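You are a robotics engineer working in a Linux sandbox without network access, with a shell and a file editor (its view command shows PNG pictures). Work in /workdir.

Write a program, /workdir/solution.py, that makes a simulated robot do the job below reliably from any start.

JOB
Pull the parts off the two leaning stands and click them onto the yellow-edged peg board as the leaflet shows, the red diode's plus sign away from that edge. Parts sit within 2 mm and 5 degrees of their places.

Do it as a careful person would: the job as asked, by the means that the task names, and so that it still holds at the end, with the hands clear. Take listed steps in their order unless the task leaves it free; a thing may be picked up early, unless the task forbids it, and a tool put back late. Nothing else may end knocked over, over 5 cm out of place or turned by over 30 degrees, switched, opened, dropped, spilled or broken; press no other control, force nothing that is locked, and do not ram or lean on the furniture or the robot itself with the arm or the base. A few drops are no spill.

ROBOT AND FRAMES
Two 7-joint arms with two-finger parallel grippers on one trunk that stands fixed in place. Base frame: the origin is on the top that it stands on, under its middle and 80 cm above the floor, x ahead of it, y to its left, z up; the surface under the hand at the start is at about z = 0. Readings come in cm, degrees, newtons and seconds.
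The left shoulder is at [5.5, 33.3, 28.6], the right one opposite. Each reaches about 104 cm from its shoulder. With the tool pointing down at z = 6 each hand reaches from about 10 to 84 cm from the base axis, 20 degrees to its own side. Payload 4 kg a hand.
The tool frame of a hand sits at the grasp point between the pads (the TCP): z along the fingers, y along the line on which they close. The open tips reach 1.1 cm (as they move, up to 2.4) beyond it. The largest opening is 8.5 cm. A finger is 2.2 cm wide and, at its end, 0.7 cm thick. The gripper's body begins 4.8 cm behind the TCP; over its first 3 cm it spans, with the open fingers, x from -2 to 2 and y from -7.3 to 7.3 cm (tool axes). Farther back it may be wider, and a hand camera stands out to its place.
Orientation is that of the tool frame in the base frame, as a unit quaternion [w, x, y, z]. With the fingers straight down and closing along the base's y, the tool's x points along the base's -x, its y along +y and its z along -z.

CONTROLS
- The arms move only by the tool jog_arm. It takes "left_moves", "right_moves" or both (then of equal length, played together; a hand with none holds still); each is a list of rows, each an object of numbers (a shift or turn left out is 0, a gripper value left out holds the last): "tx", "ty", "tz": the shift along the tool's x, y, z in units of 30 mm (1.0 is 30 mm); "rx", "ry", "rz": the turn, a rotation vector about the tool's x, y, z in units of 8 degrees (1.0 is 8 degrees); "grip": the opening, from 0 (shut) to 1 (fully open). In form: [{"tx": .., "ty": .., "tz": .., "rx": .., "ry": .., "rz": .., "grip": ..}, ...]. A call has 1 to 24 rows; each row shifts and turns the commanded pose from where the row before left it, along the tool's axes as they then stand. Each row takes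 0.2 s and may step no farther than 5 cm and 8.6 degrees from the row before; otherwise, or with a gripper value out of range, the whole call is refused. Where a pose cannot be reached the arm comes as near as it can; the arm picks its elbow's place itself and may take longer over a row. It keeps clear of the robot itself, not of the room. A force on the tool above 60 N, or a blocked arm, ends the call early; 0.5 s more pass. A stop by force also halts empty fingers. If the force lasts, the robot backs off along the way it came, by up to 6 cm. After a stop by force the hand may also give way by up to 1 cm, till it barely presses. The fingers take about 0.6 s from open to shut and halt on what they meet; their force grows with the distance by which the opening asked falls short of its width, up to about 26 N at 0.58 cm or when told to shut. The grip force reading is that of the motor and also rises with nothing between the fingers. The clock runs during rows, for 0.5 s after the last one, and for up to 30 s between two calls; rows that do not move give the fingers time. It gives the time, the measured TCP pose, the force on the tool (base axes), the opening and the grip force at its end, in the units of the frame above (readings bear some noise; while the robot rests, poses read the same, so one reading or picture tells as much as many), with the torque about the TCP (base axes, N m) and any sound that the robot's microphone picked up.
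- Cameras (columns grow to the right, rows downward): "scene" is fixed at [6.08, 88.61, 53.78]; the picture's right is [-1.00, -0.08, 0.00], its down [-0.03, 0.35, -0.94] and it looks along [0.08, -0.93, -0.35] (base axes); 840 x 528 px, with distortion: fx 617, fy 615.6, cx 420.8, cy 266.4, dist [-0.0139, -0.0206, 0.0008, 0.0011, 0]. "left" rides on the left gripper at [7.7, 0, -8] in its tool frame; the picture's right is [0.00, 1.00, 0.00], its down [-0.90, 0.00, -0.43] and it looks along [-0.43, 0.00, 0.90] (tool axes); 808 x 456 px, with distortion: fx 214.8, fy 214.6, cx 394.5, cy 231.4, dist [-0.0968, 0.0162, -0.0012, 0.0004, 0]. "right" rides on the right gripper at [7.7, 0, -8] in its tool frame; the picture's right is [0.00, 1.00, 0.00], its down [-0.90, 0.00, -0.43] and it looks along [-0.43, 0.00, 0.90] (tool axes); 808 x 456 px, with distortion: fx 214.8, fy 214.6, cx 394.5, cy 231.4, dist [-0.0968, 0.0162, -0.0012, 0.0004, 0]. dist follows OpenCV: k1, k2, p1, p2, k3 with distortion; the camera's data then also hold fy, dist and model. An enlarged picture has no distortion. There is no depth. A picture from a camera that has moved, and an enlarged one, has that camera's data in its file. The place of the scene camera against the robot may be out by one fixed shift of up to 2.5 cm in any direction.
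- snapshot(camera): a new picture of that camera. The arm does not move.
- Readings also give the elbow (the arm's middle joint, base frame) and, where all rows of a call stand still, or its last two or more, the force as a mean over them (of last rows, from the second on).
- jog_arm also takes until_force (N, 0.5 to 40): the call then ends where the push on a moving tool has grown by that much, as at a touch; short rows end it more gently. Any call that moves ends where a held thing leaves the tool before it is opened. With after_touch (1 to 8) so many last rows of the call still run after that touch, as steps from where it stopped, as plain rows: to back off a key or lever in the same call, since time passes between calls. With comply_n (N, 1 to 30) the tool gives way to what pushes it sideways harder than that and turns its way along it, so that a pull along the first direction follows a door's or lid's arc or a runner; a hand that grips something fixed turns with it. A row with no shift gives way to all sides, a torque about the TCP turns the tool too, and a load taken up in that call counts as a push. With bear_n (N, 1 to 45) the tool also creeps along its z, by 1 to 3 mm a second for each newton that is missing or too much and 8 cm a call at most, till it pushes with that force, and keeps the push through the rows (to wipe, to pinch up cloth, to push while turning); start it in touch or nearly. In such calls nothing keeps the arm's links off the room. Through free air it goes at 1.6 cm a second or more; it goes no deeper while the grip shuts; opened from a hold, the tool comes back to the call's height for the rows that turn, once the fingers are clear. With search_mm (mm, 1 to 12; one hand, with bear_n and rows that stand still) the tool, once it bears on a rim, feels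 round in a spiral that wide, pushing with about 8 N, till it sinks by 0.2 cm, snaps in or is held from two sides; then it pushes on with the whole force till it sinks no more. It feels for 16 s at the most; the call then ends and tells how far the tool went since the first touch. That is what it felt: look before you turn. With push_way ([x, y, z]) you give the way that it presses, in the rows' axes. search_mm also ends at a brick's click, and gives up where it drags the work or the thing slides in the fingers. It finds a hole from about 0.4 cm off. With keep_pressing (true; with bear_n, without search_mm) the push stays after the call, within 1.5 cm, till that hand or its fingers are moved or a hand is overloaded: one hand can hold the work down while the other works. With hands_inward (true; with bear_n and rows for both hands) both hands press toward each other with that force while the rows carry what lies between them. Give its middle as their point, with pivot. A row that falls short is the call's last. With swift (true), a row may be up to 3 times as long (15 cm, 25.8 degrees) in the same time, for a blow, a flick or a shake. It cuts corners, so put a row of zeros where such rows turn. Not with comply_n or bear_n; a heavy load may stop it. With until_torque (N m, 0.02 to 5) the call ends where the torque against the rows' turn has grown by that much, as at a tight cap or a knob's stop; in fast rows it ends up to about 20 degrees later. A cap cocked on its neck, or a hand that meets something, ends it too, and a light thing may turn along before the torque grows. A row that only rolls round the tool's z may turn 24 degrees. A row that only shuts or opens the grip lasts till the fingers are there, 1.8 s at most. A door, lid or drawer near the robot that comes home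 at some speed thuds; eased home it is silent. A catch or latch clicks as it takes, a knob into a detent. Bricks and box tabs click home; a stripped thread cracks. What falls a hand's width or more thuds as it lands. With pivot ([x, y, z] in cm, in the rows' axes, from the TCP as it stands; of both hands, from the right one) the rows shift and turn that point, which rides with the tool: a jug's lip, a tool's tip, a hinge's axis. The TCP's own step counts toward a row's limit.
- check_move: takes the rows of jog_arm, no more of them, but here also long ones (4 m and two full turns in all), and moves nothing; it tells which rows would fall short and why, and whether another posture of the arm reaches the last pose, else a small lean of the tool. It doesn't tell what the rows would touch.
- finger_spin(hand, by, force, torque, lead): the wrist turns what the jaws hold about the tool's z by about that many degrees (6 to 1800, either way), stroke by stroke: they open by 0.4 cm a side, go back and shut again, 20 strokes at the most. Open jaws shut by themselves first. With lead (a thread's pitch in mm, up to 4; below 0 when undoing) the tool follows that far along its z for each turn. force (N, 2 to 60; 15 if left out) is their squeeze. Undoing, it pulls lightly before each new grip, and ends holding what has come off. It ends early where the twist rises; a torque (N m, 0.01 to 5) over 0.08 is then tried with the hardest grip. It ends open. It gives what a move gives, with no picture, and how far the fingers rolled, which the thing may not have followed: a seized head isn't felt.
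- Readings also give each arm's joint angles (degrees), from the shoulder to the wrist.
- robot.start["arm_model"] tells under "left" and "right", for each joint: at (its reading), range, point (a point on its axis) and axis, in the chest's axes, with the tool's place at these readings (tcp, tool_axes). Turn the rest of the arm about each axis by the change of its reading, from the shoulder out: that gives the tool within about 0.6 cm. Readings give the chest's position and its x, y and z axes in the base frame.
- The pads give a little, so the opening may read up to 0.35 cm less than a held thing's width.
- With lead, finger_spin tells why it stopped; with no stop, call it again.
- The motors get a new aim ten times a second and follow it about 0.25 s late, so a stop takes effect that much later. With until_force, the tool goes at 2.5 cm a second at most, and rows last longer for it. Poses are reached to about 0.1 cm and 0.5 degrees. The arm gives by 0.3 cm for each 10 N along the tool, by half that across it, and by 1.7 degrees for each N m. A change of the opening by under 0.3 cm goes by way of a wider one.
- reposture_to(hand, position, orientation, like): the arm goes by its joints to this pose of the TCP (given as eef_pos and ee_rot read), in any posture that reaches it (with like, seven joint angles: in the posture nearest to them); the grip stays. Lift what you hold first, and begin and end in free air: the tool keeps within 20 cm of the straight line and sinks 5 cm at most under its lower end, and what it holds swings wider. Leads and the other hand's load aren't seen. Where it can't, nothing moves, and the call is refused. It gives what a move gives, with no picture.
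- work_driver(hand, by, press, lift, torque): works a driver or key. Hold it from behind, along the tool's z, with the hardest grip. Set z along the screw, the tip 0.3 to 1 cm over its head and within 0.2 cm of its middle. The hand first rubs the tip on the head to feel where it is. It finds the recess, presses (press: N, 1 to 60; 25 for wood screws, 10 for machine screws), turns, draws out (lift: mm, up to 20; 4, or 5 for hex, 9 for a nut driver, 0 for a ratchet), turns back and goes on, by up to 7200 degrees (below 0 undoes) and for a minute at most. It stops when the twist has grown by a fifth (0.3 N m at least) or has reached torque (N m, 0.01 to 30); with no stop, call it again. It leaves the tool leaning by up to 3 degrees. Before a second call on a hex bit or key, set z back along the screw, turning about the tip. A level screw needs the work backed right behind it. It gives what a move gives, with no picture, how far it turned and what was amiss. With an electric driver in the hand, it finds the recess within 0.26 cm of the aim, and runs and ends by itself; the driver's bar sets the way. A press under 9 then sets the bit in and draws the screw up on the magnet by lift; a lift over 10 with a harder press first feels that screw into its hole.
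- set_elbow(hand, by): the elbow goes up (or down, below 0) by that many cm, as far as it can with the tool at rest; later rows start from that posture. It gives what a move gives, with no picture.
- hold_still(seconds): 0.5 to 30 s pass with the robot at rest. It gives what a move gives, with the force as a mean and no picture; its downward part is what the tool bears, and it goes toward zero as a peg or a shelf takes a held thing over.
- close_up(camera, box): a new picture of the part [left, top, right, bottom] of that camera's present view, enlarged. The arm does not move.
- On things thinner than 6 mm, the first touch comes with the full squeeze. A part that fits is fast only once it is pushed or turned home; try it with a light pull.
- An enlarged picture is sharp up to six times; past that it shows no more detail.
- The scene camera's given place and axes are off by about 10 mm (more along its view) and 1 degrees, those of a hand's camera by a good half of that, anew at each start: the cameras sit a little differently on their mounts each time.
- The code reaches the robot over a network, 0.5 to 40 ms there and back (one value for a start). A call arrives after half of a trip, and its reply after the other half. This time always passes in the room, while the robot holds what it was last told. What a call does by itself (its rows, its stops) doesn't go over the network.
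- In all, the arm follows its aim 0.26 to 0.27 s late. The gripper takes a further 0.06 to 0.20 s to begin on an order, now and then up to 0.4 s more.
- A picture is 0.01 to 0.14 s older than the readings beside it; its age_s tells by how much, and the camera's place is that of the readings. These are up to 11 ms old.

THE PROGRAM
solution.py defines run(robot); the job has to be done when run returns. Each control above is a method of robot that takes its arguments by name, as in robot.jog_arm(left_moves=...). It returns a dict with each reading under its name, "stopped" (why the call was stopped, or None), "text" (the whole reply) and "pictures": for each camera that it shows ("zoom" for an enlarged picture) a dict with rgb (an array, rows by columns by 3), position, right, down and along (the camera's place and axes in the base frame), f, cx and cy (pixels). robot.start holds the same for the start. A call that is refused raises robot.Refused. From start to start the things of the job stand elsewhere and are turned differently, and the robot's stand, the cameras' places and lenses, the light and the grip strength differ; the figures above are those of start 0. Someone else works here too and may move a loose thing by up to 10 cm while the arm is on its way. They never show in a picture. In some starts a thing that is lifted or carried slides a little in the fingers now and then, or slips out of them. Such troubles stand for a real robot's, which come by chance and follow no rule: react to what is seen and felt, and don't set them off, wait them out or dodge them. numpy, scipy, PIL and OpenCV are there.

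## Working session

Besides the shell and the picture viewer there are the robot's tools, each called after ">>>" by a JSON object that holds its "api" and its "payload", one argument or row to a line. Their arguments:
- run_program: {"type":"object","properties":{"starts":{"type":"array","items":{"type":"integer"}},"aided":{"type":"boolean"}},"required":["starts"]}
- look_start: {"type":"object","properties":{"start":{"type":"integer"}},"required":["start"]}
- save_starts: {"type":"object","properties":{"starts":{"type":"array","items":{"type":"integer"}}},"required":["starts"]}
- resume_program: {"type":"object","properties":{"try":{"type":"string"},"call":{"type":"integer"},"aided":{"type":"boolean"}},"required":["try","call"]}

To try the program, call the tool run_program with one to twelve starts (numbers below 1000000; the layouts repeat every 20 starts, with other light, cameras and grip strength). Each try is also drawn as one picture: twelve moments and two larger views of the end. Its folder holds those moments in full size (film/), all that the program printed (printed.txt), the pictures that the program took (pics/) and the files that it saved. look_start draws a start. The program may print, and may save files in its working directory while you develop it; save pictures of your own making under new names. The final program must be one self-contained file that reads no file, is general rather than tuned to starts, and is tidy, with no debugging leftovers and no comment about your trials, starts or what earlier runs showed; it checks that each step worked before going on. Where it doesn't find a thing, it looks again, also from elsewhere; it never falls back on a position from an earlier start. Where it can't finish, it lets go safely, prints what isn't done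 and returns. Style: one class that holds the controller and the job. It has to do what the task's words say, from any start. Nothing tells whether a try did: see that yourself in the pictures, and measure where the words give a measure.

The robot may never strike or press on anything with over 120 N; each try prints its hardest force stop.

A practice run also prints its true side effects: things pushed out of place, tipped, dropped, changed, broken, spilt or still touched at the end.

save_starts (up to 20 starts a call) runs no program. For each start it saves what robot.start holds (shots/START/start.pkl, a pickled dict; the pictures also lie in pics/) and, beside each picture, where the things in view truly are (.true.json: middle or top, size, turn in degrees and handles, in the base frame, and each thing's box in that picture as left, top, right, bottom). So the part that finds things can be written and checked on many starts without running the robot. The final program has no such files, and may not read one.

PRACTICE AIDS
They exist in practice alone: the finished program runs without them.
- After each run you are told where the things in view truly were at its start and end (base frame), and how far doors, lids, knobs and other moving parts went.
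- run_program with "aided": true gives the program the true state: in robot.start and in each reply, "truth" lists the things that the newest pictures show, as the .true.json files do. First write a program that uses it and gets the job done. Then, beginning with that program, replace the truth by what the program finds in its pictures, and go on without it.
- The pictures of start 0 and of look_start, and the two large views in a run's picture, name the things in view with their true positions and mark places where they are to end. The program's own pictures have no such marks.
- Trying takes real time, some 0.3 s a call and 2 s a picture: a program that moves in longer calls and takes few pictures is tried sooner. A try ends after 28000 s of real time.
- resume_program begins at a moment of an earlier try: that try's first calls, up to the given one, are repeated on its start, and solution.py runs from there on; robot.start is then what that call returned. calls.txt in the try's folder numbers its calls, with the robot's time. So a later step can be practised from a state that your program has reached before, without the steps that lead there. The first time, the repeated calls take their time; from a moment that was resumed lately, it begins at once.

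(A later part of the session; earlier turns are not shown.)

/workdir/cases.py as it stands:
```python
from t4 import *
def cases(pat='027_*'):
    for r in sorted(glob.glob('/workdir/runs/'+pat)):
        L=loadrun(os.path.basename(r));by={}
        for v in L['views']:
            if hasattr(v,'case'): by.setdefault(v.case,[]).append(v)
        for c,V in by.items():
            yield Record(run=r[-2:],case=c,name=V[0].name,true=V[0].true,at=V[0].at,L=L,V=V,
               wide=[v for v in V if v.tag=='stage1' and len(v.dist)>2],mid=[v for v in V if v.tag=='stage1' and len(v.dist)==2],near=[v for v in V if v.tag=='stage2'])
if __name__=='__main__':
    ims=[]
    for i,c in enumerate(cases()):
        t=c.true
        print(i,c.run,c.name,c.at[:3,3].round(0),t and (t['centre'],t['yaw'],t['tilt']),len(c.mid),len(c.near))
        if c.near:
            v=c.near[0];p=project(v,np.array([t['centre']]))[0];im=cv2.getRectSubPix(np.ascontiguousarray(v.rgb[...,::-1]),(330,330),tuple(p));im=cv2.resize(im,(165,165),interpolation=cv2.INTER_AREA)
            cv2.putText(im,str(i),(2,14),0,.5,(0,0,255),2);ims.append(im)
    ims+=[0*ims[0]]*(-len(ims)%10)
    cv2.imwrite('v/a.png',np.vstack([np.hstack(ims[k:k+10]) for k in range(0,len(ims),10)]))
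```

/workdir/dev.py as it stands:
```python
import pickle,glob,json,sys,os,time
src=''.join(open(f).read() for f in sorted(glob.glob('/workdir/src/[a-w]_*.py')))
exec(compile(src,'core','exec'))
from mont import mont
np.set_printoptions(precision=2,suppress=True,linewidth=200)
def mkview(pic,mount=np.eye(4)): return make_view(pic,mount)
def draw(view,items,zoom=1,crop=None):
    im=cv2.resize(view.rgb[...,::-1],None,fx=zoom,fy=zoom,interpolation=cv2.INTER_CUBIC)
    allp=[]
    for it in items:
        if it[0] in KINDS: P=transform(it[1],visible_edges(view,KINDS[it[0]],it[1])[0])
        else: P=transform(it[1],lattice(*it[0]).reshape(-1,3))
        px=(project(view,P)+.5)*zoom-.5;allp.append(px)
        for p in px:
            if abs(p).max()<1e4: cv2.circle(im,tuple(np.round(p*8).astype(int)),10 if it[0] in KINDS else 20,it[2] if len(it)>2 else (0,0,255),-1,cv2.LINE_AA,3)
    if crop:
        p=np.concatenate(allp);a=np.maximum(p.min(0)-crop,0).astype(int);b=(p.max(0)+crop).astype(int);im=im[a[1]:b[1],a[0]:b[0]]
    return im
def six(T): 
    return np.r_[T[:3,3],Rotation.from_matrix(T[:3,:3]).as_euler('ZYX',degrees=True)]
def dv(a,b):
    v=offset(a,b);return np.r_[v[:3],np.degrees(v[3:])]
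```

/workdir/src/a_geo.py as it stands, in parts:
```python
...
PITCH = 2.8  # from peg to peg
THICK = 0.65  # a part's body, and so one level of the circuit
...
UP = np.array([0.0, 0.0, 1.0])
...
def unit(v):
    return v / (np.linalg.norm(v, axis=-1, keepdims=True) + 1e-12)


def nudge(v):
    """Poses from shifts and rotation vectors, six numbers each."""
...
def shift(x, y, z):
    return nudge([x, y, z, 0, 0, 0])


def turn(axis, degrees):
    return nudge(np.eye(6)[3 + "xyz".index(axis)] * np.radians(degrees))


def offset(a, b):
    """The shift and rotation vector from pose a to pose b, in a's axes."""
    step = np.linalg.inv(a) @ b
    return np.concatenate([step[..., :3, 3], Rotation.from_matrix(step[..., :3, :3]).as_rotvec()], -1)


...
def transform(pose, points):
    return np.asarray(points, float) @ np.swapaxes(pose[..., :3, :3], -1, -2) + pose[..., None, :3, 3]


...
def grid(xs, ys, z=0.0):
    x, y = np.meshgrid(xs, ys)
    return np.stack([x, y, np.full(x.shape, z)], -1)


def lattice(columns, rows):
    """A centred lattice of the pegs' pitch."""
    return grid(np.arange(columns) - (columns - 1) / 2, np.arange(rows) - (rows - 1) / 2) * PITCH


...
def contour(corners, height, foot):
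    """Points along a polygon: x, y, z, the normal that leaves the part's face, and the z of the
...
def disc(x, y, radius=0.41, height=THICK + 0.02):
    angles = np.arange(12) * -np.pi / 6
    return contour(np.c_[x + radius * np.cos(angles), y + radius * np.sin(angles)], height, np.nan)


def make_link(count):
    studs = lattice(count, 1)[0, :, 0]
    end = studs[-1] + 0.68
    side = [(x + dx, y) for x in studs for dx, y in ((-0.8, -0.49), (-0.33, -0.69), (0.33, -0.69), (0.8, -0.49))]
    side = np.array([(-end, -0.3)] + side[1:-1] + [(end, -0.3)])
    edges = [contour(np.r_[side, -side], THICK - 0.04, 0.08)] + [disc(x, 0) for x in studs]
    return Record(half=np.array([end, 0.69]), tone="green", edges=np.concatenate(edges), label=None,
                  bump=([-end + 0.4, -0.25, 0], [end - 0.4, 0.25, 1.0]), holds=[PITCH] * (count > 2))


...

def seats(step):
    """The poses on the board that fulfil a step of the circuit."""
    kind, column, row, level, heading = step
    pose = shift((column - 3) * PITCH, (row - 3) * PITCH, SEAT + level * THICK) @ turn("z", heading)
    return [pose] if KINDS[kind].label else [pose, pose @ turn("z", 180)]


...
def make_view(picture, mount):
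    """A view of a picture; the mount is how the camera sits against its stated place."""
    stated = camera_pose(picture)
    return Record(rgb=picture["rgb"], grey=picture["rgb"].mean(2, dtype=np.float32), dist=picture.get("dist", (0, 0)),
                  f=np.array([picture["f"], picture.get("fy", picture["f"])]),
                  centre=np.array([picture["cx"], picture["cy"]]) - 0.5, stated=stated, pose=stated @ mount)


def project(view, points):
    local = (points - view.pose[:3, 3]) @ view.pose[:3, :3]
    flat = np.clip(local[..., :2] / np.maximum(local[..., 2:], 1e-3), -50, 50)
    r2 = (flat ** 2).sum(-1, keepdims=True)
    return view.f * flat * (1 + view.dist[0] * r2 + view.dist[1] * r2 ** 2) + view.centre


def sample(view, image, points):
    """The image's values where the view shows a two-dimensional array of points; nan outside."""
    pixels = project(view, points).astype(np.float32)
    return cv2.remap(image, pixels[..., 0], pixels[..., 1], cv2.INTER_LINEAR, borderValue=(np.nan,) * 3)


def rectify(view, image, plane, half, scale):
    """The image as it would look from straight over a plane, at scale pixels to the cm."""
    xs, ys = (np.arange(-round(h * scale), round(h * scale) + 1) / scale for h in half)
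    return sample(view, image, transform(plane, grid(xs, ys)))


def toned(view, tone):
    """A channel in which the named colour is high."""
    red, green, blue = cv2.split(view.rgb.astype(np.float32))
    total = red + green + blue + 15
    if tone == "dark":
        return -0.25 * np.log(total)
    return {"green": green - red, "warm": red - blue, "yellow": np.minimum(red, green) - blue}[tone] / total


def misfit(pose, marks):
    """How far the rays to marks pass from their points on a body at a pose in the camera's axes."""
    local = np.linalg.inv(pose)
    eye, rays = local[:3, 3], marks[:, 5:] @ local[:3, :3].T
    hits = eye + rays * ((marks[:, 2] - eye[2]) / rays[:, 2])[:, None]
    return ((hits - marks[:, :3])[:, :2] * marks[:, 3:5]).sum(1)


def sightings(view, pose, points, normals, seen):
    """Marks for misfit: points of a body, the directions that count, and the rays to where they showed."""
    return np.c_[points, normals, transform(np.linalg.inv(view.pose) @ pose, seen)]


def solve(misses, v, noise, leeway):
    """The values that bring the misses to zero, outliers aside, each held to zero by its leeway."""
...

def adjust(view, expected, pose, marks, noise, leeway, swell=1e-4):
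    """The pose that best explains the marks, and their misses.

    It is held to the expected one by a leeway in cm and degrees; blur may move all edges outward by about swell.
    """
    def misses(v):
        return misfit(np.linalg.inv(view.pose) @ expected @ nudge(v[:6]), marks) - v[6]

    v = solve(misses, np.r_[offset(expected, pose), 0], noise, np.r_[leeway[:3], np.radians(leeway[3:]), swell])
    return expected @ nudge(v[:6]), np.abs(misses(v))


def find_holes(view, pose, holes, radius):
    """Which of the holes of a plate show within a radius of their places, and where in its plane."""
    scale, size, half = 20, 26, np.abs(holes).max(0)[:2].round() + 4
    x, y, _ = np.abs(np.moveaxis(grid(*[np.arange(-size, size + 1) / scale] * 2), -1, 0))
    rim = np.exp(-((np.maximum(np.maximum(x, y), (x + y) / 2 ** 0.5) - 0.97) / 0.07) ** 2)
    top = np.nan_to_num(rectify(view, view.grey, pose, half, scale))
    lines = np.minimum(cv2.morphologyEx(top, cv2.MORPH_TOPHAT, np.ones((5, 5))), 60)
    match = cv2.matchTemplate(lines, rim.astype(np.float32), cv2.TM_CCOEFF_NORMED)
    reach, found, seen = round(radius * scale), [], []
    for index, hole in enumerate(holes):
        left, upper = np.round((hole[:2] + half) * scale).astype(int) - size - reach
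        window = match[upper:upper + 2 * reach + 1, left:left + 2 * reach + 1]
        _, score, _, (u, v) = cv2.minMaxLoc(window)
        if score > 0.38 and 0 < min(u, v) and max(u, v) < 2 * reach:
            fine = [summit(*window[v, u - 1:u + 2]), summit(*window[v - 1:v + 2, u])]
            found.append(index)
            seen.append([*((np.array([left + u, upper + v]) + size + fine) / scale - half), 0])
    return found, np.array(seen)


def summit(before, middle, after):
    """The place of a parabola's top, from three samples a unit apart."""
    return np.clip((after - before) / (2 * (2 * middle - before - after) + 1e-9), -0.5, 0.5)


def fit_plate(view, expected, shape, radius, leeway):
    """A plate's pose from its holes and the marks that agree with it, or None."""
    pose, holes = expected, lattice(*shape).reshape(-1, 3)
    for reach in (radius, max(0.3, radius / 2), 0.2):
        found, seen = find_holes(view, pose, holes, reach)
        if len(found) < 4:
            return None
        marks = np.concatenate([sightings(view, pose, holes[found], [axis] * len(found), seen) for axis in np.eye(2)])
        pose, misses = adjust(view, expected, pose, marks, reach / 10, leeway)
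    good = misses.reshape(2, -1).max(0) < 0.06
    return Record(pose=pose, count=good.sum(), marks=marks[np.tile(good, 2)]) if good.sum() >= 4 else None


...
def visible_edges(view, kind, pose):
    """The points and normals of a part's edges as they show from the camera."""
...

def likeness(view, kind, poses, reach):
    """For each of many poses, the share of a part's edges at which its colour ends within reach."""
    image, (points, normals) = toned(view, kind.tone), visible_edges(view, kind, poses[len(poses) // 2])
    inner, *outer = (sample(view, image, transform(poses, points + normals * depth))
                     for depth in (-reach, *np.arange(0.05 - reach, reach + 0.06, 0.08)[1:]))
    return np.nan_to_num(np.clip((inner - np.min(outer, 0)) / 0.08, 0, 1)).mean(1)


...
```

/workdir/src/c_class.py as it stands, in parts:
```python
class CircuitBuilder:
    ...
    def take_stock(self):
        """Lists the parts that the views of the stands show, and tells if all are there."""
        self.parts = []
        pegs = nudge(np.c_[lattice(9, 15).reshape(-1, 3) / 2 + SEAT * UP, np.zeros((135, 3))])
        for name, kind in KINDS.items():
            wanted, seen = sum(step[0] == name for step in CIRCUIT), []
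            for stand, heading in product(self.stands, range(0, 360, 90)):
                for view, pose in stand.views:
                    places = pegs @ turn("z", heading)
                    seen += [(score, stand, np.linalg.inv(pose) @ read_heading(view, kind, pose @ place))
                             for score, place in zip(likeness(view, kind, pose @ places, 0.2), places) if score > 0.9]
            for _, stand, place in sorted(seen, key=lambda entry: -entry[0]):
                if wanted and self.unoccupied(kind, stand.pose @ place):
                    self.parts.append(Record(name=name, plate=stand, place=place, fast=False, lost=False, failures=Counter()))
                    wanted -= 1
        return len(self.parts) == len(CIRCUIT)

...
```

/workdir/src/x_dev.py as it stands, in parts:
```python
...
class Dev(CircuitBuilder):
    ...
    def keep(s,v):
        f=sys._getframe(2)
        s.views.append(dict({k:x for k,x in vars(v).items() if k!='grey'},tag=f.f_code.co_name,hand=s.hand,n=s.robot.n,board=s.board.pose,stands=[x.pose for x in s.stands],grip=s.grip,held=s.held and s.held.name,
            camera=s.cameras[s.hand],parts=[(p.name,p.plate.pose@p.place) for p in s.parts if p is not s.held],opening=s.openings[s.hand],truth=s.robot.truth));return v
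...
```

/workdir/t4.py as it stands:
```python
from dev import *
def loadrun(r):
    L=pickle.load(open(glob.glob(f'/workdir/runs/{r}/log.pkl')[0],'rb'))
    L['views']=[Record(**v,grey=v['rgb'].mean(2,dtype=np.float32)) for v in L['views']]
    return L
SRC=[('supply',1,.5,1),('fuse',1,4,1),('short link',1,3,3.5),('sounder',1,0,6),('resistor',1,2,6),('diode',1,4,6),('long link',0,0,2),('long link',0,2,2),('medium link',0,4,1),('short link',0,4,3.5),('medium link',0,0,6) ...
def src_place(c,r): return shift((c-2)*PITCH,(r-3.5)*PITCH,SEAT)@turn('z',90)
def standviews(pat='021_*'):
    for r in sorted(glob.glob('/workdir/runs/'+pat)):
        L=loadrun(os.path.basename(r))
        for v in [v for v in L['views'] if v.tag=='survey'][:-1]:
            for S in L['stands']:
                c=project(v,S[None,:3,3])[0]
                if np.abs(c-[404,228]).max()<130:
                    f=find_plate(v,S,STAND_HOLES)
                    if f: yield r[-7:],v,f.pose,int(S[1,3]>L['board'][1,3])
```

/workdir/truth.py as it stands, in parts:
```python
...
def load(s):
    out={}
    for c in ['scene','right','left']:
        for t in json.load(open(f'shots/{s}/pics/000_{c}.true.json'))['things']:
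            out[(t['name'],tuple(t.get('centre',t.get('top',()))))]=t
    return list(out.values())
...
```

View /workdir/v/a.png

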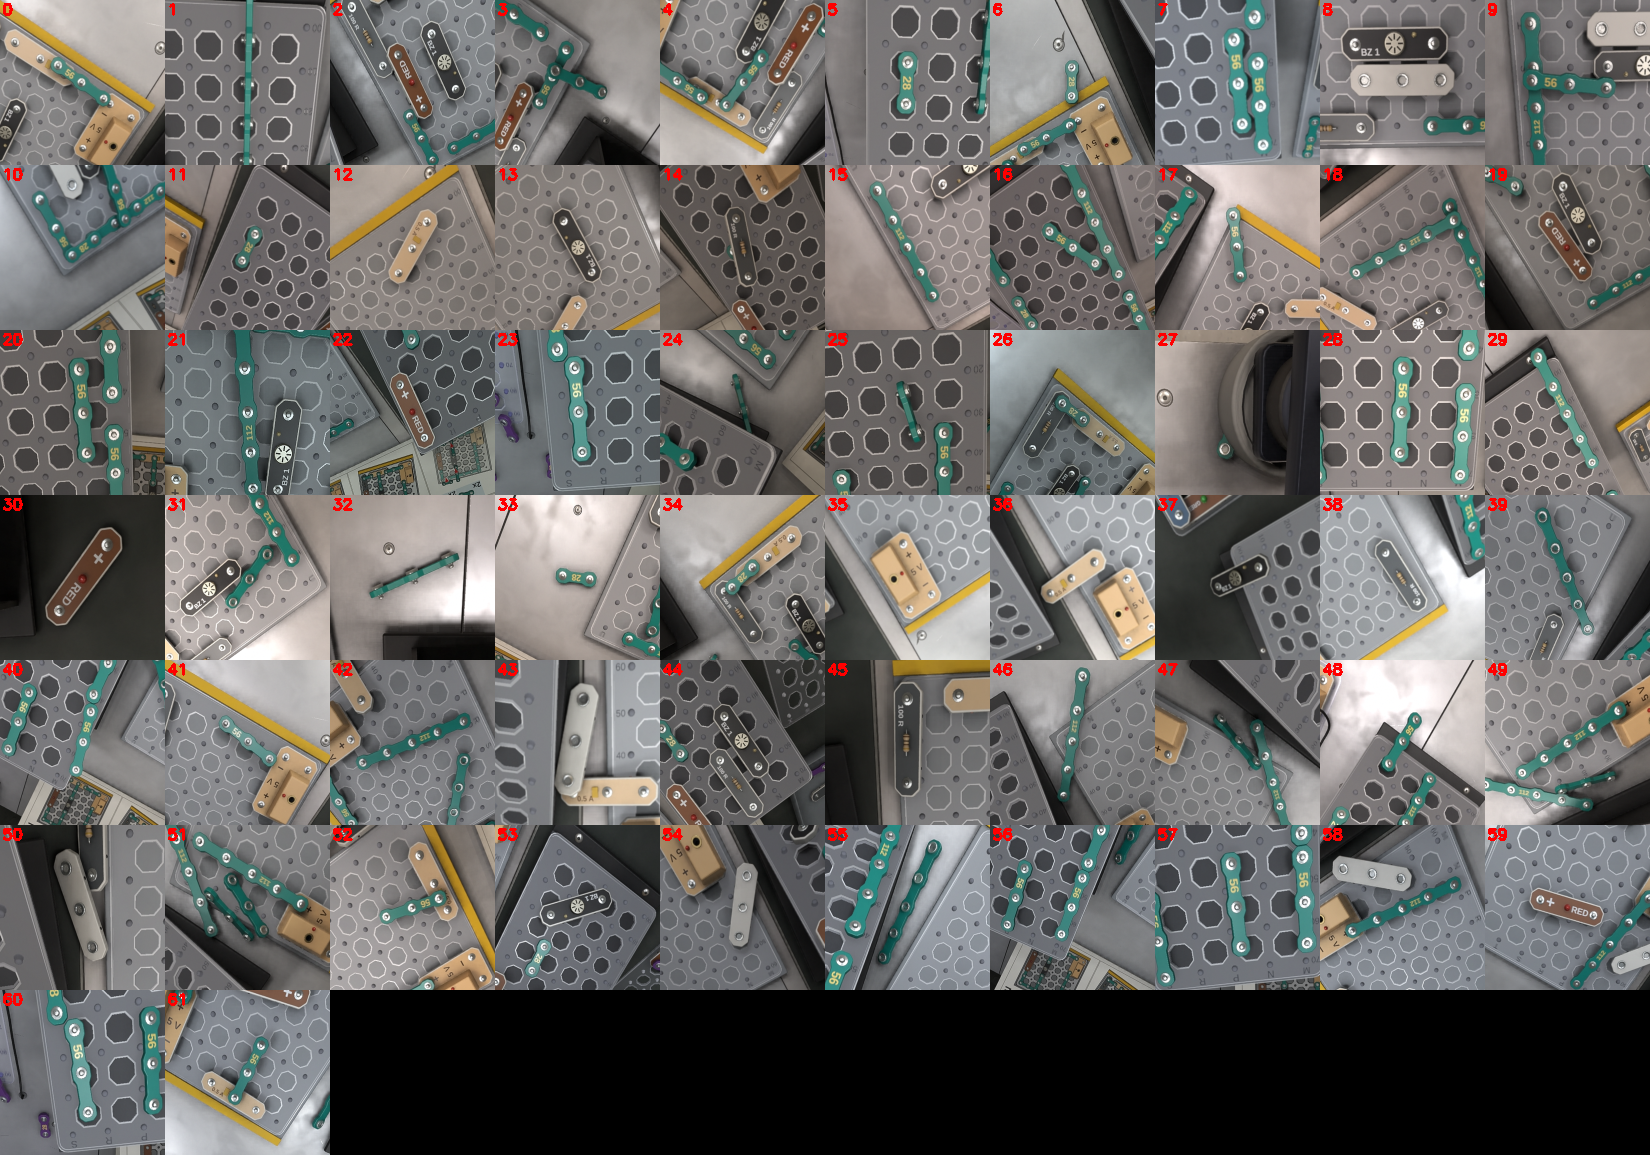

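```bash
cd /workdir && cp -r src src_bak1 && python - <<'EOF'
s=open('src/a_geo.py').read()

# ---- kinds with their other faces
old=s[s.index('def make_link(count):'):s.index('def seats(step):')]
new='''def make_kind(half, tone, edges, bump, holds, label=None, roll=0):
    """How a part looks and is held with one of its faces up.

    half: half length and width; tone: what sets the face off in a picture; bump: what stands up
    from the face; holds: places to grip besides the middle; label: the middle and half size of a
    printed patch whose like at the other end is blank; roll: how far it is from upright.
    """
    return Record(half=np.array(half), tone=tone, edges=np.concatenate(edges), bump=bump, holds=holds,
                  label=label, roll=roll)


def make_link(count, label):
    """A link upright, upside down and on its side."""
    studs = lattice(count, 1)[0, :, 0]
    end = studs[-1] + 0.68
    side = [(x + dx, y) for x in studs for dx, y in ((-0.8, -0.49), (-0.33, -0.69), (0.33, -0.69), (0.8, -0.49))]
    side = np.array([(-end, -0.3)] + side[1:-1] + [(end, -0.3)])
    edges = [contour(np.r_[side, -side], THICK - 0.04, 0.08)] + [disc(x, 0) for x in studs]
    flank = [contour([(-end, -0.24), (end, -0.24), (end, 0.24), (-end, 0.24)], 1.2, 0.2)]
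    bump, holds = ([-end + 0.4, -0.25, 0], [end - 0.4, 0.25, 1.0]), [PITCH] * (count > 2)
    return [make_kind((end, 0.69), "green", edges, bump, holds, label),
            make_kind((end, 0.69), "green", edges, bump, holds, roll=180),
            make_kind((end, 0.55), "green", flank, bump, holds, roll=90)]


def make_card(tone, label, width=1.03, studs=((-PITCH, 0), (PITCH, 0)), marks=(),
              bump=([-0.7, -0.7, 0], [0.7, 0.7, 1.3])):
    """A card upright and upside down."""
    inner = width - 0.11
    side = np.array([(-3.7, 0.53 - inner), (-3.16, -inner), (3.16, -inner), (3.7, 0.53 - inner)])
    face = contour(np.r_[side, -side], THICK, THICK)
    face = face[~np.all((face[:, :2] > bump[0][:2]) & (face[:, :2] < np.add(bump[1][:2], 0.3)), axis=1)]
    side = side + np.sign(side) * 0.1
    back = contour(np.r_[side, -side], THICK - 0.1, 0.05)
    return [make_kind((3.8, width), tone, [face, *(disc(*stud) for stud in studs), *marks], bump, [2.0], label),
            make_kind((3.8, width), "light", [back], ([-3, -0.3, 0], [3, 0.3, THICK]), [2.0], roll=180)]


# Each is looked for before those that it might pass for.
FACES = {
    "supply": make_card("warm", (-2.8, -1.4, 0.5, 0.5), 2.37, [(-2.8, -1.4), (2.8, -1.4), (-2.8, 1.4)],
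                        bump=([-2.2, -0.35, 0], [3.5, 2.3, 2.8])),
    "fuse": make_card("warm", (-1.5, -0.3, 0.8, 0.4), marks=[disc(0, 0)]),
    "diode": make_card("warm", (0.85, 0, 0.3, 0.3)),
    "sounder": make_card("dark", (-2.05, -0.55, 0.35, 0.2), marks=[disc(0, 0, 0.68, THICK + 0.35)]),
    "resistor": make_card("dark", (-1.75, -0.52, 0.6, 0.18)),
    "long link": make_link(5, (-1.4, 0, 0.6, 0.25)),
    "medium link": make_link(3, (-1.4, 0, 0.6, 0.25)),
    "short link": make_link(2, (0, 0, 0.6, 0.25)),
}
KINDS = {name: faces[0] for name, faces in FACES.items()}


'''
s=s.replace(old,new)
s=s.replace('''return [pose] if KINDS[kind].label else [pose, pose @ turn("z", 180)]''','''return [pose, pose @ turn("z", 180)] if "link" in kind else [pose]''')
s=s.replace('''    if tone == "dark":
        return -0.25 * np.log(total)
''','''    if tone in ("light", "dark"):
        return np.log(total) * (0.5 if tone == "light" else -0.25)
''')

# ---- several views in a fit
old=s[s.index('def adjust('):s.index('def find_holes(')]
new='''def adjust(sights, expected, pose, noise, leeway, swell=1e-4):
    """The pose that best explains the marks of views, and their misses.

    It is held to the expected one by a leeway in cm and degrees; blur may move all edges outward by about swell.
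    """
    def misses(v):
        moved = expected @ nudge(v[:6])
        return np.concatenate([misfit(np.linalg.inv(view.pose) @ moved, marks) for view, marks in sights]) - v[6]

    v = solve(misses, np.r_[offset(expected, pose), 0], noise, np.r_[leeway[:3], np.radians(leeway[3:]), swell])
    return expected @ nudge(v[:6]), np.abs(misses(v))


'''
s=s.replace(old,new)
s=s.replace("adjust(view, expected, pose, marks, reach / 10, leeway)","adjust([(view, marks)], expected, pose, reach / 10, leeway)")
old=s[s.index('def likeness('):]
new='''def colour_ends(inner, outer):
    """How clearly a colour ends between an inner sample and outer ones, from 0 to 1; a third where they are unseen."""
    return np.nan_to_num(np.clip((inner - np.min(outer, 0)) / 0.08, 0, 1), nan=1 / 3)


def likeness(view, kind, poses, reach):
    """For each of many poses, the share of a part's edges at which its colour ends within reach."""
    image, (points, normals) = toned(view, kind.tone), visible_edges(view, kind, poses[len(poses) // 2])
    inner, *outer = (sample(view, image, transform(poses, points + normals * depth))
                     for depth in (-reach, *np.arange(0.05 - reach, reach + 0.06, 0.08)[1:]))
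    return colour_ends(inner, outer).mean(1)


def edge_marks(view, kind, pose, reach):
    """Marks of the edges that show within reach of a part's, and how many were to be expected."""
    points, normals = visible_edges(view, kind, pose)
    depths = np.arange(-reach - 0.06, reach + 0.061, 0.015)
    profiles = sample(view, toned(view, kind.tone),
                      transform(pose, points[:, None] + normals[:, None] * depths[:, None]))
    shown = ~np.isnan(profiles).any(1)
    drops = -gaussian_filter1d(np.nan_to_num(profiles), 1.5, order=1, mode="nearest")
    at = (drops * np.exp(-0.7 * (depths / reach) ** 2))[:, 1:-1].argmax(1) + 1
    around = [drops[np.arange(len(at)), at + i] for i in (-1, 0, 1)]
    seen = points + normals * (depths[at] + 0.015 * summit(*around))[:, None]
    marks = sightings(view, pose, points, normals[:, :2], seen)
    return marks[shown & (around[1] > 0.005)], max(shown.sum(), 0.6 * len(shown))


def fit_part(views, kind, expected, leeway, pose):
    """A part's pose from its edges and a guess, and the share of the edges in view that agree with it."""
    for reach in (0.3, 0.15, 0.1):
        marks, counts = zip(*(edge_marks(view, kind, pose, reach) for view in views))
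        if sum(map(len, marks)) < 15:
            return expected, 0.0
        pose, misses = adjust(list(zip(views, marks)), expected, pose, max(0.04, reach / 4), leeway, 0.04)
    return pose, (misses < 0.05).sum() / sum(counts)


def spot_part(view, kind, expected, leeway):
    """Like fit_part, for a part that may lie up to twice its leeway from the expected pose, within its plane."""
    steps = [np.arange(-int(2 * most / step), int(2 * most / step) + 1) * step
             for most, step in zip(np.take(leeway, (0, 1, 5)), (0.25, 0.25, 4))]
    moves = np.array([(x, y, 0, 0, 0, np.radians(angle)) for x, y, angle in product(*steps)])
    poses = expected @ nudge(moves)
    scores = likeness(view, kind, poses, 0.2) - 0.03 * np.linalg.norm(moves * (1, 1, 0, 0, 0, 3), axis=1)
    return fit_part([view], kind, expected, leeway, poses[scores.argmax()])


def print_contrast(view, kind, pose):
    """How much the tone varies where a part at a pose would have its label."""
    x, y, length, width = kind.label
    patch = grid(x + np.linspace(-length, length, 25), y + np.linspace(-width, width, 15), THICK)
    return np.nan_to_num(sample(view, toned(view, kind.tone), transform(pose, patch)).std())


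def read_heading(views, kind, pose):
    """The pose, or the same turned end for end, as the part's printed label tells."""
    return max((pose, pose @ turn("z", 180)), key=lambda p: sum(print_contrast(view, kind, p) for view in views))


def without(view, parts):
    """The view with parts, given as kinds and poses, blanked out."""
    blank = np.zeros(view.grey.shape, np.uint8)
    for kind, pose in parts:
        corners = transform(pose, list(product(*zip(-kind.half - 0.1, kind.half + 0.1), (0, THICK))))
        if (transform(np.linalg.inv(view.pose), corners)[:, 2] > 3).all():
            cv2.fillConvexPoly(blank, cv2.convexHull(project(view, corners).round().astype(np.int32)), 1)
    return Record(**{**vars(view), "rgb": np.where(blank[..., None], np.float32("nan"), view.rgb)})


def sweep(view, kind, plane, half):
    """Poses all over a square of a plane, and for each the likeness of a part there at its best heading."""
    scale, border = 6, 7
    side, image = 2 * half * scale + 1, toned(view, kind.tone)
    ground = grid(*[np.linspace(-half - border, half + border, side + 2 * border * scale)] * 2, THICK)
    top = sample(view, image, transform(plane, ground))
    ends = []
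    for angle in np.arange(16) * np.pi / 8:
        inner, *outer = (cv2.warpAffine(top, np.c_[np.eye(2), -depth * scale * np.array([np.cos(angle), np.sin(angle)])],
                                        top.shape) for depth in (-0.22, -0.05, 0.1, 0.25))
        ends.append(colour_ends(inner, outer))
    headings, scores = np.radians(np.arange(0, 360, 4)), []
    for turned in nudge(headings[:, None] * np.r_[0, 0, 0, UP]):
        places = np.round((transform(turned, kind.edges[:, :3])[:, :2] + border) * scale).astype(int)
        x, y = turned[:2, :2] @ kind.edges[:, 3:5].T
        ways = np.round(np.arctan2(y, x) * 8 / np.pi).astype(int)
        scores.append(sum(ends[way][v:v + side, u:u + side] for way, (u, v) in zip(ways, places)) / len(ways))
    moves = np.zeros((side, side, 6))
    moves[..., :3], moves[..., 5] = grid(*[np.linspace(-half, half, side)] * 2), headings[np.argmax(scores, 0)]
    best = np.max(scores, 0)
    peaks = (best == cv2.dilate(best, np.ones((9, 9)))) & (best > 0.5)
    return zip(best[peaks], plane @ nudge(moves[peaks]))


def home_in(views, kind, guess):
    """Like fit_part, from a guess that may be off by a centimetre and tilted."""
    pose, spread, dice = guess, np.array([0.4, 0.4, 0.7, 0.25, 0.2, 0.06]), np.random.default_rng(0)
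    for reach in (0.4, 0.3, 0.3, 0.2, 0.2):
        moves = dice.normal(size=(1200, 6)) * spread
        best = moves[sum(likeness(view, kind, pose @ nudge(moves), reach) for view in views).argsort()[-40:]]
        pose, spread = pose @ nudge(best.mean(0)), 1.3 * best.std(0)
    return fit_part(views, kind, pose, (0.3, 0.3, 0.3, 8, 5, 3), pose)
'''
s=s.replace(old,new)
open('src/a_geo.py','w').write(s)
s=open('src/c_class.py').read()
s=s.replace("read_heading(view, kind, pose @ place)","read_heading([view], kind, pose @ place)")
open('src/c_class.py','w').write(s)
EOF
cat > t12.py <<'EOF'
from cases import *
def truepose(t,L):
    P=shift(*t['centre'])@turn('z',t['yaw'])
    if t['centre'][2]>2.9 and t['tilt']>25:
        S=min(L['stands'],key=lambda s:np.linalg.norm(s[:3,3]-t['centre']));n=S[:3,2];d=P[:3,0].copy();d[2]=-(n[:2]@d[:2])/n[2];d=unit(d);P[:3,:3]=np.c_[d,np.cross(n,d),n]
    return P@shift(0,0,-.45)
def known(C,i):
    c=C[i];k=[(KINDS[n],p) for n,p in c.V[0].parts]
    for e in C[:i]:
        if e.run==c.run:
            T=[t for v in c.V for t in v.truth if t['name'].startswith(e.name)]
            t=min(T,key=lambda t:np.linalg.norm(np.subtract(t['centre'],e.true['centre']))) if T else e.true
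            if np.linalg.norm(np.subtract(t['centre'],e.true['centre']))>3: t=e.true
            k.append((KINDS[e.name],truepose(t,c.L)@(turn('z',90) if e.name=='supply' else np.eye(4))))
    return k
def candidates(c,v):
    L=c.L;out=[]
    planes=[(shift(*c.at[:2,3],z),16) for z in (0,1.5)]+[(s@shift(0,0,.3),13) for s in L['stands'] if np.linalg.norm((s-c.at)[:2,3])<25]
    for kind in FACES[c.name]:
        for pi,(pl,h) in enumerate(planes):
            for s,p in sweep(v,kind,pl,h):
                if pi>=2 and abs(offset(pl,p)[0])>7: continue
                if offset(L['leaflet'],p)[2]<0: continue
                out.append((s,kind,p,pi))
    return sorted(out,key=lambda e:-e[0])
def wrong(c,v,p):
    a=unit(np.array(c.true['centre'])-v.pose[:3,3]);b=p[:3,3]+.5*p[:3,2]-v.pose[:3,3];return np.linalg.norm(b-a*(a@b))
if __name__=='__main__':
    C=list(cases());R={}
    for i,c in enumerate(C):
        if len(sys.argv)>1 and i%2!=int(sys.argv[1]): continue
        k=known(C,i);line_='';t=time.time();R[i]=[]
        for v in c.mid:
            out=candidates(c,without(v,k))
            good=[e for e in out if wrong(c,v,e[2])<1.2];bad=[e for e in out if wrong(c,v,e[2])>2.5]
            line_+=' | '+('%.2f r%d p%d'%(good[0][0],good[0][1].roll,good[0][3]) if good else '----')+(' vs %.2f r%d'%(bad[0][0],bad[0][1].roll) if bad else '')+('!' if bad and(not good or bad[0][0]>good[0][0]) else '')
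            R[i].append([(e[0],e[1].roll,e[2]) for e in good[:1]])
        print(i,c.name[:6],c.true['tilt'],line_,'%.0fs'%(time.time()-t),flush=True)
    pickle.dump(R,open('st1_%s.pkl'%sys.argv[1],'wb'))
EOF
(OMP_NUM_THREADS=1 python t12.py 0 > f0.txt 2>&1 &  OMP_NUM_THREADS=1 python t12.py 1 > f1.txt 2>&1; wait); cat f0.txt f1.txt | sort -n
```

```text
Still running in the background as job /tmp/bash_jobs.1000/8548fbbf390b (pid 5365).
```

```bash
cd /workdir && cat f0.txt f1.txt | sort -n; free -g | head -2
```

```text
1 long l 90  | 1.00 r90 p2 vs 0.55 r90 | 0.99 r90 p2 | 1.00 r90 p2 vs 0.61 r90 14s
3 medium 158  | 0.69 r0 p0 vs 0.51 r0 | 0.69 r0 p0 vs 0.52 r0 | 0.66 r0 p0 vs 0.51 r0 9s
5 short  42  | 0.94 r0 p2 | 0.96 r0 p2 vs 0.51 r90 | 0.96 r0 p2 vs 0.58 r90 7s
7 medium 38  | 0.78 r90 p0 vs 0.54 r90 | 0.78 r90 p1 vs 0.54 r90 | 0.76 r0 p2 vs 0.72 r90 10s
9 medium 14  | 0.69 r90 p0 vs 0.59 r0 | 0.69 r0 p1 vs 0.59 r0 | 0.69 r0 p0 vs 0.59 r0 7s
11 short  38  | 0.93 r0 p2 vs 0.63 r90 | 0.93 r0 p2 vs 0.61 r90 | 0.94 r0 p2 vs 0.61 r90 7s
13 sounde 0  | 0.98 r0 p0 vs 0.93 r180 | 0.96 r0 p0 vs 0.88 r180 | 1.00 r0 p0 vs 0.88 r180 9s
15 long l 0  | 0.90 r0 p1 vs 0.75 r0 | 0.90 r0 p1 vs 0.75 r0 | 0.97 r0 p1 vs 0.75 r0 17s
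17 medium 5  | 0.91 r0 p1 vs 0.64 r0 | 0.91 r0 p1 vs 0.63 r0 | 0.95 r0 p1 vs 0.65 r0 11s
19 diode 12  | 0.95 r0 p1 vs 0.91 r180 | 0.95 r0 p1 vs 0.91 r180 | 0.97 r0 p1 vs 0.88 r180 6s
21 long l 2  | 0.85 r0 p1 vs 0.75 r0 | 0.83 r0 p1 vs 0.74 r0 | 0.83 r0 p1 vs 0.74 r0 20s
23 medium 40  | 0.93 r0 p2 vs 0.50 r0 | 0.93 r0 p2 vs 0.61 r90 | 0.83 r0 p2 vs 0.61 r90 9s
25 short  87  | 1.00 r90 p0 vs 0.54 r90 | 1.00 r90 p0 vs 0.57 r90 | 1.00 r90 p2 8s
27 medium 150  | ---- vs 0.61 r90! | ---- vs 0.64 r90! | ---- vs 0.64 r90! 9s
29 long l 39  | 0.95 r0 p2 vs 0.66 r0 | 0.94 r0 p2 vs 0.66 r0 | 0.92 r0 p2 vs 0.66 r0 17s
31 medium 157  | 0.85 r0 p1 vs 0.64 r0 | 0.84 r0 p1 vs 0.63 r0 | 0.84 r0 p1 vs 0.64 r0 8s
33 short  0  | 0.95 r0 p0 | 0.94 r0 p0 | 0.95 r0 p0 6s
35 supply 0  | 1.00 r0 p1 vs 0.72 r180 | 1.00 r0 p1 vs 0.67 r180 | 0.99 r0 p1 vs 0.72 r180 8s
37 sounde 35  | 0.84 r0 p2 vs 1.00 r180! | 0.89 r0 p2 vs 0.87 r180 | 0.83 r0 p2 vs 0.93 r180! 7s
39 long l 180  | 0.80 r0 p1 vs 0.66 r0 | 0.82 r0 p1 vs 0.69 r0 | 0.82 r0 p1 vs 0.67 r0 17s
41 medium 7  | 0.86 r0 p0 vs 0.67 r0 | 0.89 r0 p0 vs 0.68 r0 | 0.84 r0 p1 vs 0.65 r0 12s
43 diode 162  | 0.71 r180 p1 vs 0.87 r180! | 0.82 r180 p0 vs 0.94 r180! | 0.86 r180 p0 vs 0.94 r180! 8s
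45 resist 14  | 0.86 r0 p0 vs 0.89 r180! | 0.85 r0 p0 vs 0.90 r180! | 0.75 r0 p0 vs 0.89 r180! 8s
47 medium 118  | 0.88 r90 p0 vs 0.53 r0 | 0.90 r90 p0 vs 0.54 r0 | 0.91 r90 p0 vs 0.52 r0 13s
49 long l 4  | 0.84 r0 p1 vs 0.80 r0 | 0.83 r0 p1 vs 0.80 r0 | 0.84 r0 p1 vs 0.81 r0 17s
51 medium 150  | 0.80 r0 p1 vs 0.62 r0 | 0.80 r0 p1 vs 0.62 r0 | 0.78 r0 p1 vs 0.61 r0 13s
53 sounde 47  | 0.86 r0 p2 vs 0.90 r180! | 0.84 r0 p2 vs 0.89 r180! | 0.85 r0 p2 vs 0.89 r180! 7s
55 long l 150  | 0.88 r0 p0 vs 0.69 r0 | 0.88 r0 p0 vs 0.68 r0 | 0.88 r0 p0 vs 0.69 r0 17s
57 medium 42  | 0.96 r0 p2 | 0.99 r0 p2 | 0.98 r0 p2 vs 0.69 r90 11s
59 diode 7  | 1.00 r0 p1 vs 0.92 r180 | 1.00 r0 p1 vs 0.91 r180 | 1.00 r0 p1 vs 0.92 r180 10s
               total        used        free      shared  buff/cache   available
Mem:               3           2           1           0           0           1
```

```bash
cd /workdir && kill -- -$(cat /tmp/bash_jobs.1000/8548fbbf390b/pid); cat > slim.py <<'EOF'
from t4 import *
os.makedirs('cs',exist_ok=True);i=0;meta=[]
for r in sorted(glob.glob('/workdir/runs/027_*')):
    L=pickle.load(open(r+'/log.pkl','rb'));by={}
    for v in L['views']:
        if 'case' in v: by.setdefault(v['case'],[]).append(v)
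    for c,V in by.items():
        pickle.dump(V,open('cs/%d.pkl'%i,'wb'));i+=1
        meta.append(dict(run=r[-2:],name=V[0]['name'],true=V[0]['true'],at=V[0]['at'],L={k:L[k] for k in('stands','leaflet','board')},parts=V[0]['parts'],truth=[t for v in V for t in v['truth']]))
pickle.dump(meta,open('cs/meta.pkl','wb'))
EOF
python slim.py; cat > cases.py <<'EOF'
from t4 import *
C=[Record(**m) for m in pickle.load(open('cs/meta.pkl','rb'))]
def views(i):
    V=[Record(**v,grey=v['rgb'].mean(2,dtype=np.float32)) for v in pickle.load(open('cs/%d.pkl'%i,'rb'))]
    return [v for v in V if v.tag=='stage1' and len(v.dist)==2],[v for v in V if v.tag=='stage2']
def truepose(t,L):
    P=shift(*t['centre'])@turn('z',t['yaw'])
    if t['centre'][2]>2.9 and t['tilt']>25:
        S=min(L['stands'],key=lambda s:np.linalg.norm(s[:3,3]-t['centre']));n=S[:3,2];d=P[:3,0].copy();d[2]=-(n[:2]@d[:2])/n[2];d=unit(d);P[:3,:3]=np.c_[d,np.cross(n,d),n]
    return P@shift(0,0,-.45)
def known(i):
    c=C[i];k=[(KINDS[n],p) for n,p in c.parts]
    for e in C[:i]:
        if e.run==c.run:
            T=[t for t in c.truth if t['name'].startswith(e.name) and t['centre']!=c.true['centre']]
            t=min(T,key=lambda t:np.linalg.norm(np.subtract(t['centre'],e.true['centre']))) if T else e.true
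            if np.linalg.norm(np.subtract(t['centre'],e.true['centre']))>3: t=e.true
            k.append((KINDS[e.name],truepose(t,c.L)@(turn('z',90)@shift(0,0,-.85) if e.name=='supply' else np.eye(4))))
    return k
EOF
cat > t12.py <<'EOF'
from cases import *
def candidates(c,kind,V):
    L=c.L;out=[]
    planes=[(shift(*c.at[:2,3],z),16) for z in (0,1.5)]+[(s@shift(0,0,.3),13) for s in L['stands'] if np.linalg.norm((s-c.at)[:2,3])<25]
    for v in V:
        for pi,(pl,h) in enumerate(planes):
            for s,p in sweep(v,kind,pl,h):
                if pi>=2 and abs(offset(pl,p)[0])>7: continue
                if offset(L['leaflet'],p)[2]<0: continue
                out.append((s,p))
    out=sorted(out,key=lambda e:-e[0])[:60]
    if not out: return []
    out=sorted(((np.mean([likeness(v,kind,p[None],.4) for v in V])+s,p) for s,p in out),key=lambda e:-e[0]);keep=[]
    for s,p in out:
        if all(np.linalg.norm((p-q)[:3,3])>1.5 for _,q in keep): keep.append((s,p))
    return keep[:3]
if __name__=='__main__':
    R={}
    for i,c in enumerate(C):
        if i%2!=int(sys.argv[1]) or len(sys.argv)>2 and str(i) not in sys.argv[2:]: continue
        k=known(i);t=time.time();mid,near=views(i);mid=[without(v,k) for v in mid];res=[]
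        for kind in FACES[c.name]:
            if 'link' in c.name and kind.roll==180: continue
            for s,p in candidates(c,kind,mid):
                p,f=home_in(mid,kind,p);res.append((f,kind.roll,p,np.linalg.norm(transform(p,[[0,0,.45]])[0]-c.true['centre'])))
        res.sort(key=lambda e:-e[0]);R[i]=res
        print(i,c.name[:6],c.true['tilt'],' | '.join('%.2f r%d e%.1f'%(f,r,e) for f,r,p,e in res[:4]),'%.0fs'%(time.time()-t),flush=True)
    pickle.dump(R,open('st1_%s.pkl'%sys.argv[1],'wb'))
EOF
python - <<'EOF'
s=open('/workdir/src/a_geo.py').read()
old=s[s.index('def toned('):s.index('def misfit(')]
new='''def toned(view, tone):
    """A channel in which the named colour is high."""
    if tone not in view.tones:
        red, green, blue = cv2.split(view.rgb.astype(np.float32))
        total = red + green + blue + 15
        view.tones.update(light=0.5 * np.log(total), dark=-0.25 * np.log(total), green=(green - red) / total,
                          warm=(red - blue) / total, yellow=(np.minimum(red, green) - blue) / total)
    return view.tones[tone]


'''
s=s.replace(old,new)
s=s.replace("stated=stated, pose=stated @ mount)","stated=stated, pose=stated @ mount, tones={})")
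s=s.replace('''np.float32("nan"), view.rgb)})''','''np.float32("nan"), view.rgb), "tones": {}})''')
open('/workdir/src/a_geo.py','w').write(s)
EOF
sed -i "s/grey=v\['rgb'\].mean(2,dtype=np.float32))/grey=v['rgb'].mean(2,dtype=np.float32),tones={})/" cases.py t4.py; sed -i "s/if k!='grey'}/if k not in('grey','tones')}/" src/x_dev.py
(OMP_NUM_THREADS=1 python t12.py 0 > f0.txt 2>&1 &  OMP_NUM_THREADS=1 python t12.py 1 > f1.txt 2>&1; wait); cat f0.txt f1.txt | sort -n
```

```text
Still running in the background as job /tmp/bash_jobs.1000/ccbb157b343d (pid 5412).bash: kill: (-5365) - No such process
```

```bash
cd /workdir && sleep 200; cat f0.txt f1.txt | sort -n
```

```text
0 medium 1 0.63 r0 e0.2 | 0.63 r0 e2.7 | 0.63 r0 e0.1 | 0.61 r90 e1.0 22s
1 long l 90 0.79 r90 e0.5 | 0.79 r90 e0.3 | 0.76 r90 e1.7 | 0.22 r0 e5.8 24s
2 diode 22 1.00 r0 e0.2 | 1.00 r0 e0.2 | 0.62 r0 e9.6 | 0.48 r180 e6.8 23s
3 medium 158 0.88 r0 e0.1 | 0.86 r0 e0.5 | 0.69 r90 e0.3 | 0.55 r0 e2.6 21s
4 medium 14 0.88 r0 e0.1 | 0.88 r0 e0.1 | 0.60 r90 e0.3 | 0.59 r90 e0.3 24s
5 short  42 0.90 r0 e0.1 | 0.59 r90 e0.6 | 0.46 r90 e3.5 | 0.39 r90 e3.9 16s
6 short  19 0.93 r0 e0.3 | 0.75 r90 e4.9 | 0.64 r0 e2.5 | 0.53 r0 e2.6 17s
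7 medium 38 0.89 r0 e0.2 | 0.76 r90 e1.1 | 0.49 r90 e10.3 | 0.47 r90 e8.9 23s
8 diode 180 0.64 r0 e10.2 | 0.62 r0 e10.1 | 0.60 r180 e13.9 | 0.58 r0 e9.7 25s
9 medium 14 0.98 r0 e0.7 | 0.61 r0 e2.8 | 0.59 r0 e2.8 | 0.52 r90 e2.1 21s
10 short  0  5s
11 short  38 0.88 r0 e0.1 | 0.63 r90 e5.3 | 0.58 r90 e0.6 | 0.58 r0 e4.0 16s
12 fuse 0 0.99 r180 e0.2 | 0.98 r180 e0.2 | 0.92 r0 e0.1 | 0.91 r0 e0.1 25s
13 sounde 0 0.98 r0 e0.1 | 0.98 r0 e0.1 | 0.48 r180 e8.5 | 0.47 r180 e9.0 25s
14 resist 43 0.97 r0 e0.2 | 0.72 r180 e7.5 | 0.72 r180 e12.2 | 0.67 r180 e11.7 21s
15 long l 0 1.00 r0 e0.1 | 1.00 r0 e0.1 | 0.75 r0 e2.8 | 0.59 r90 e0.2 36s
16 medium 38 0.81 r0 e0.2 | 0.72 r90 e0.9 | 0.71 r0 e4.4 | 0.66 r0 e5.8 21s
17 medium 5 0.97 r0 e0.2 | 0.97 r0 e0.2 | 0.55 r0 e2.8 | 0.50 r90 e3.3 24s
18 long l 8 0.98 r0 e0.2 | 0.98 r0 e0.1 | 0.73 r0 e2.8 | 0.60 r90 e0.5 33s
19 diode 12 1.00 r0 e0.1 | 1.00 r0 e0.1 | 0.64 r180 e7.6 | 0.54 r180 e7.7 22s
20 medium 42 0.87 r0 e0.1 | 0.49 r90 e0.8 | 0.41 r90 e6.7 | 0.37 r0 e6.0 22s
21 long l 2 0.97 r0 e0.0 | 0.97 r0 e0.0 | 0.72 r0 e2.8 | 0.57 r90 e0.4 35s
22 diode 38 0.99 r0 e0.1 | 0.64 r180 e16.3 | 0.64 r180 e16.1 | 0.64 r180 e16.1 21s
23 medium 40 0.85 r0 e0.1 | 0.85 r0 e0.1 | 0.48 r0 e2.8 | 0.41 r90 e0.4 19s
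24 medium 84 0.68 r90 e0.9 | 0.67 r90 e0.9 | 0.48 r90 e21.3 | 0.33 r0 e0.4 17s
25 short  87 0.91 r90 e0.2 | 0.56 r90 e2.6 | 0.52 r90 e4.7 | 0.26 r0 e0.5 14s
26 short  0 0.54 r90 e2.0 | 0.53 r90 e2.0 | 0.51 r90 e2.5 | 0.16 r0 e1.8 11s
27 medium 150 0.78 r90 e27.8 | 0.78 r90 e27.8 | 0.78 r90 e27.8 | 0.25 r0 e28.1 17s
28 medium 40 0.85 r0 e0.1 | 0.49 r90 e0.8 | 0.43 r0 e0.9 | 0.37 r0 e7.8 21s
29 long l 39 0.83 r0 e1.2 | 0.82 r0 e0.1 | 0.62 r90 e0.8 | 0.52 r0 e2.6 32s
30 diode 0 0.86 r0 e0.3 | 0.86 r0 e0.3 | 0.86 r180 e0.2 | 0.86 r180 e0.2 23s
31 medium 157 0.99 r0 e0.5 | 0.79 r0 e2.8 | 0.77 r0 e2.7 | 0.70 r90 e0.2 18s
32 medium 90 0.99 r90 e0.6 | 0.98 r90 e0.7 10s
33 short  0 1.00 r0 e0.3 | 0.99 r0 e0.2 | 0.53 r90 e0.8 | 0.53 r90 e0.6 11s
34 short  2 0.77 r90 e1.3 | 0.00 r90 e1.6 | 0.00 r90 e2.8 9s
35 supply 0 0.94 r0 e0.4 | 0.93 r0 e0.4 | 0.63 r180 e0.4 | 0.60 r180 e0.4 25s
36 fuse 17 0.76 r180 e1.8 | 0.74 r180 e1.9 | 0.34 r0 e0.1 | 0.31 r0 e0.5 22s
37 sounde 35 0.82 r0 e0.2 | 0.71 r180 e15.2 | 0.67 r180 e15.2 | 0.65 r180 e10.7 21s
38 resist 12 0.77 r0 e0.1 | 0.73 r0 e0.1 | 0.52 r180 e2.4 | 0.45 r0 e7.0 22s
39 long l 180 0.93 r0 e0.3 | 0.93 r0 e0.3 | 0.72 r0 e2.8 | 0.57 r90 e0.4 31s
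40 medium 38 0.74 r0 e0.3 | 0.68 r0 e0.1 | 0.53 r90 e0.7 | 0.33 r0 e7.3 20s
41 medium 7 0.99 r0 e0.1 | 0.99 r0 e0.2 | 0.85 r0 e2.7 | 0.76 r90 e6.5 16s
42 long l 2 1.00 r0 e0.1 | 1.00 r0 e0.1 | 0.80 r0 e2.8 | 0.62 r90 e0.7 33s
43 diode 162 0.70 r180 e9.7 | 0.68 r180 e10.7 | 0.59 r180 e10.6 | 0.44 r0 e19.3 18s
44 sounde 38 0.97 r0 e0.1 | 0.79 r0 e19.6 | 0.71 r180 e19.3 | 0.69 r180 e19.5 19s
45 resist 14 0.95 r0 e0.2 | 0.95 r0 e0.2 | 0.77 r180 e7.0 | 0.75 r180 e7.0 20s
46 long l 0 0.95 r0 e0.1 | 0.93 r0 e0.1 | 0.74 r0 e2.7 | 0.61 r90 e0.4 31s
47 medium 118 0.74 r0 e0.6 | 0.74 r0 e1.3 | 0.71 r90 e1.1 | 0.68 r90 e0.3 20s
48 medium 34 0.90 r0 e0.3 | 0.90 r0 e0.2 | 0.86 r0 e0.2 | 0.51 r90 e1.8 18s
49 long l 4 0.97 r0 e0.1 | 0.97 r0 e0.1 | 0.89 r0 e2.8 | 0.61 r90 e0.4 28s
50 diode 149 0.79 r180 e6.9 | 0.66 r0 e10.3 | 0.62 r180 e4.3 | 0.58 r180 e4.3 19s
51 medium 150 0.94 r0 e0.3 | 0.94 r0 e0.3 | 0.80 r0 e2.8 | 0.64 r90 e1.5 20s
52 medium 7 0.96 r0 e0.3 | 0.95 r0 e0.2 | 0.58 r90 e4.4 | 0.57 r0 e2.7 18s
53 sounde 47 0.97 r0 e0.5 | 0.93 r0 e1.4 | 0.76 r180 e15.2 | 0.64 r180 e14.9 19s
54 resist 180 0.99 r180 e0.4 | 0.99 r180 e0.4 | 0.60 r180 e4.7 | 0.30 r0 e4.7 21s
55 long l 150 0.97 r0 e0.2 | 0.97 r0 e0.2 | 0.73 r0 e2.8 | 0.64 r90 e0.3 26s
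56 medium 38 0.86 r0 e0.7 | 0.85 r0 e0.4 | 0.63 r0 e0.3 | 0.44 r90 e0.6 16s
57 medium 42 0.77 r0 e0.2 | 0.75 r0 e0.2 | 0.37 r90 e0.6 | 0.27 r0 e1.3 16s
58 long l 5 0.98 r0 e0.2 | 0.75 r0 e2.8 | 0.75 r0 e2.8 | 0.60 r90 e1.3 28s
59 diode 7 1.00 r0 e0.1 | 0.80 r180 e20.1 | 0.73 r180 e19.7 | 0.67 r180 e14.3 19s
60 medium 41 0.85 r0 e0.1 | 0.84 r0 e0.1 | 0.60 r90 e0.6 | 0.34 r0 e2.0 17s
61 medium 0 0.96 r0 e0.1 | 0.96 r0 e0.1 | 0.57 r0 e2.8 | 0.46 r90 e0.5 20s
```

```bash
cd /workdir && cat > t13.py <<'EOF'
from cases import *
R={**pickle.load(open('st1_0.pkl','rb')),**pickle.load(open('st1_1.pkl','rb'))}
def pic(v,kind,p):
    im=np.nan_to_num(rectify(v,v.rgb.astype(np.float32),p@shift(0,0,.6),(7,5),18)).astype(np.uint8)[...,::-1].copy()
    for e in kind.edges: cv2.circle(im,(int((e[0]+7)*18),int((e[1]+5)*18)),0,(0,0,255),-1)
    return im
ims=[]
for a in sys.argv[1:]:
    i,j=map(int,a.split(':'));f,r,p,e=R[i][j];kind=[k for k in FACES[C[i].name] if k.roll==r][0];mid,near=views(i)
    im=pic(mid[0],kind,p);cv2.putText(im,'%s %.2f r%d'%(a,f,r),(2,14),0,.5,(0,0,255),2);ims.append(im)
ims+=[0*ims[0]]*(-len(ims)%5)
cv2.imwrite('v/a.png',np.vstack([np.hstack(ims[k:k+5]) for k in range(0,len(ims),5)]))
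EOF
python t13.py 8:0 8:2 43:0 50:0 50:1 59:1 45:2 44:1 14:1 53:2 36:0 27:0 6:1 41:3 24:0 47:0 47:3 1:0 32:0 25:0
```

```text
(no output)
```

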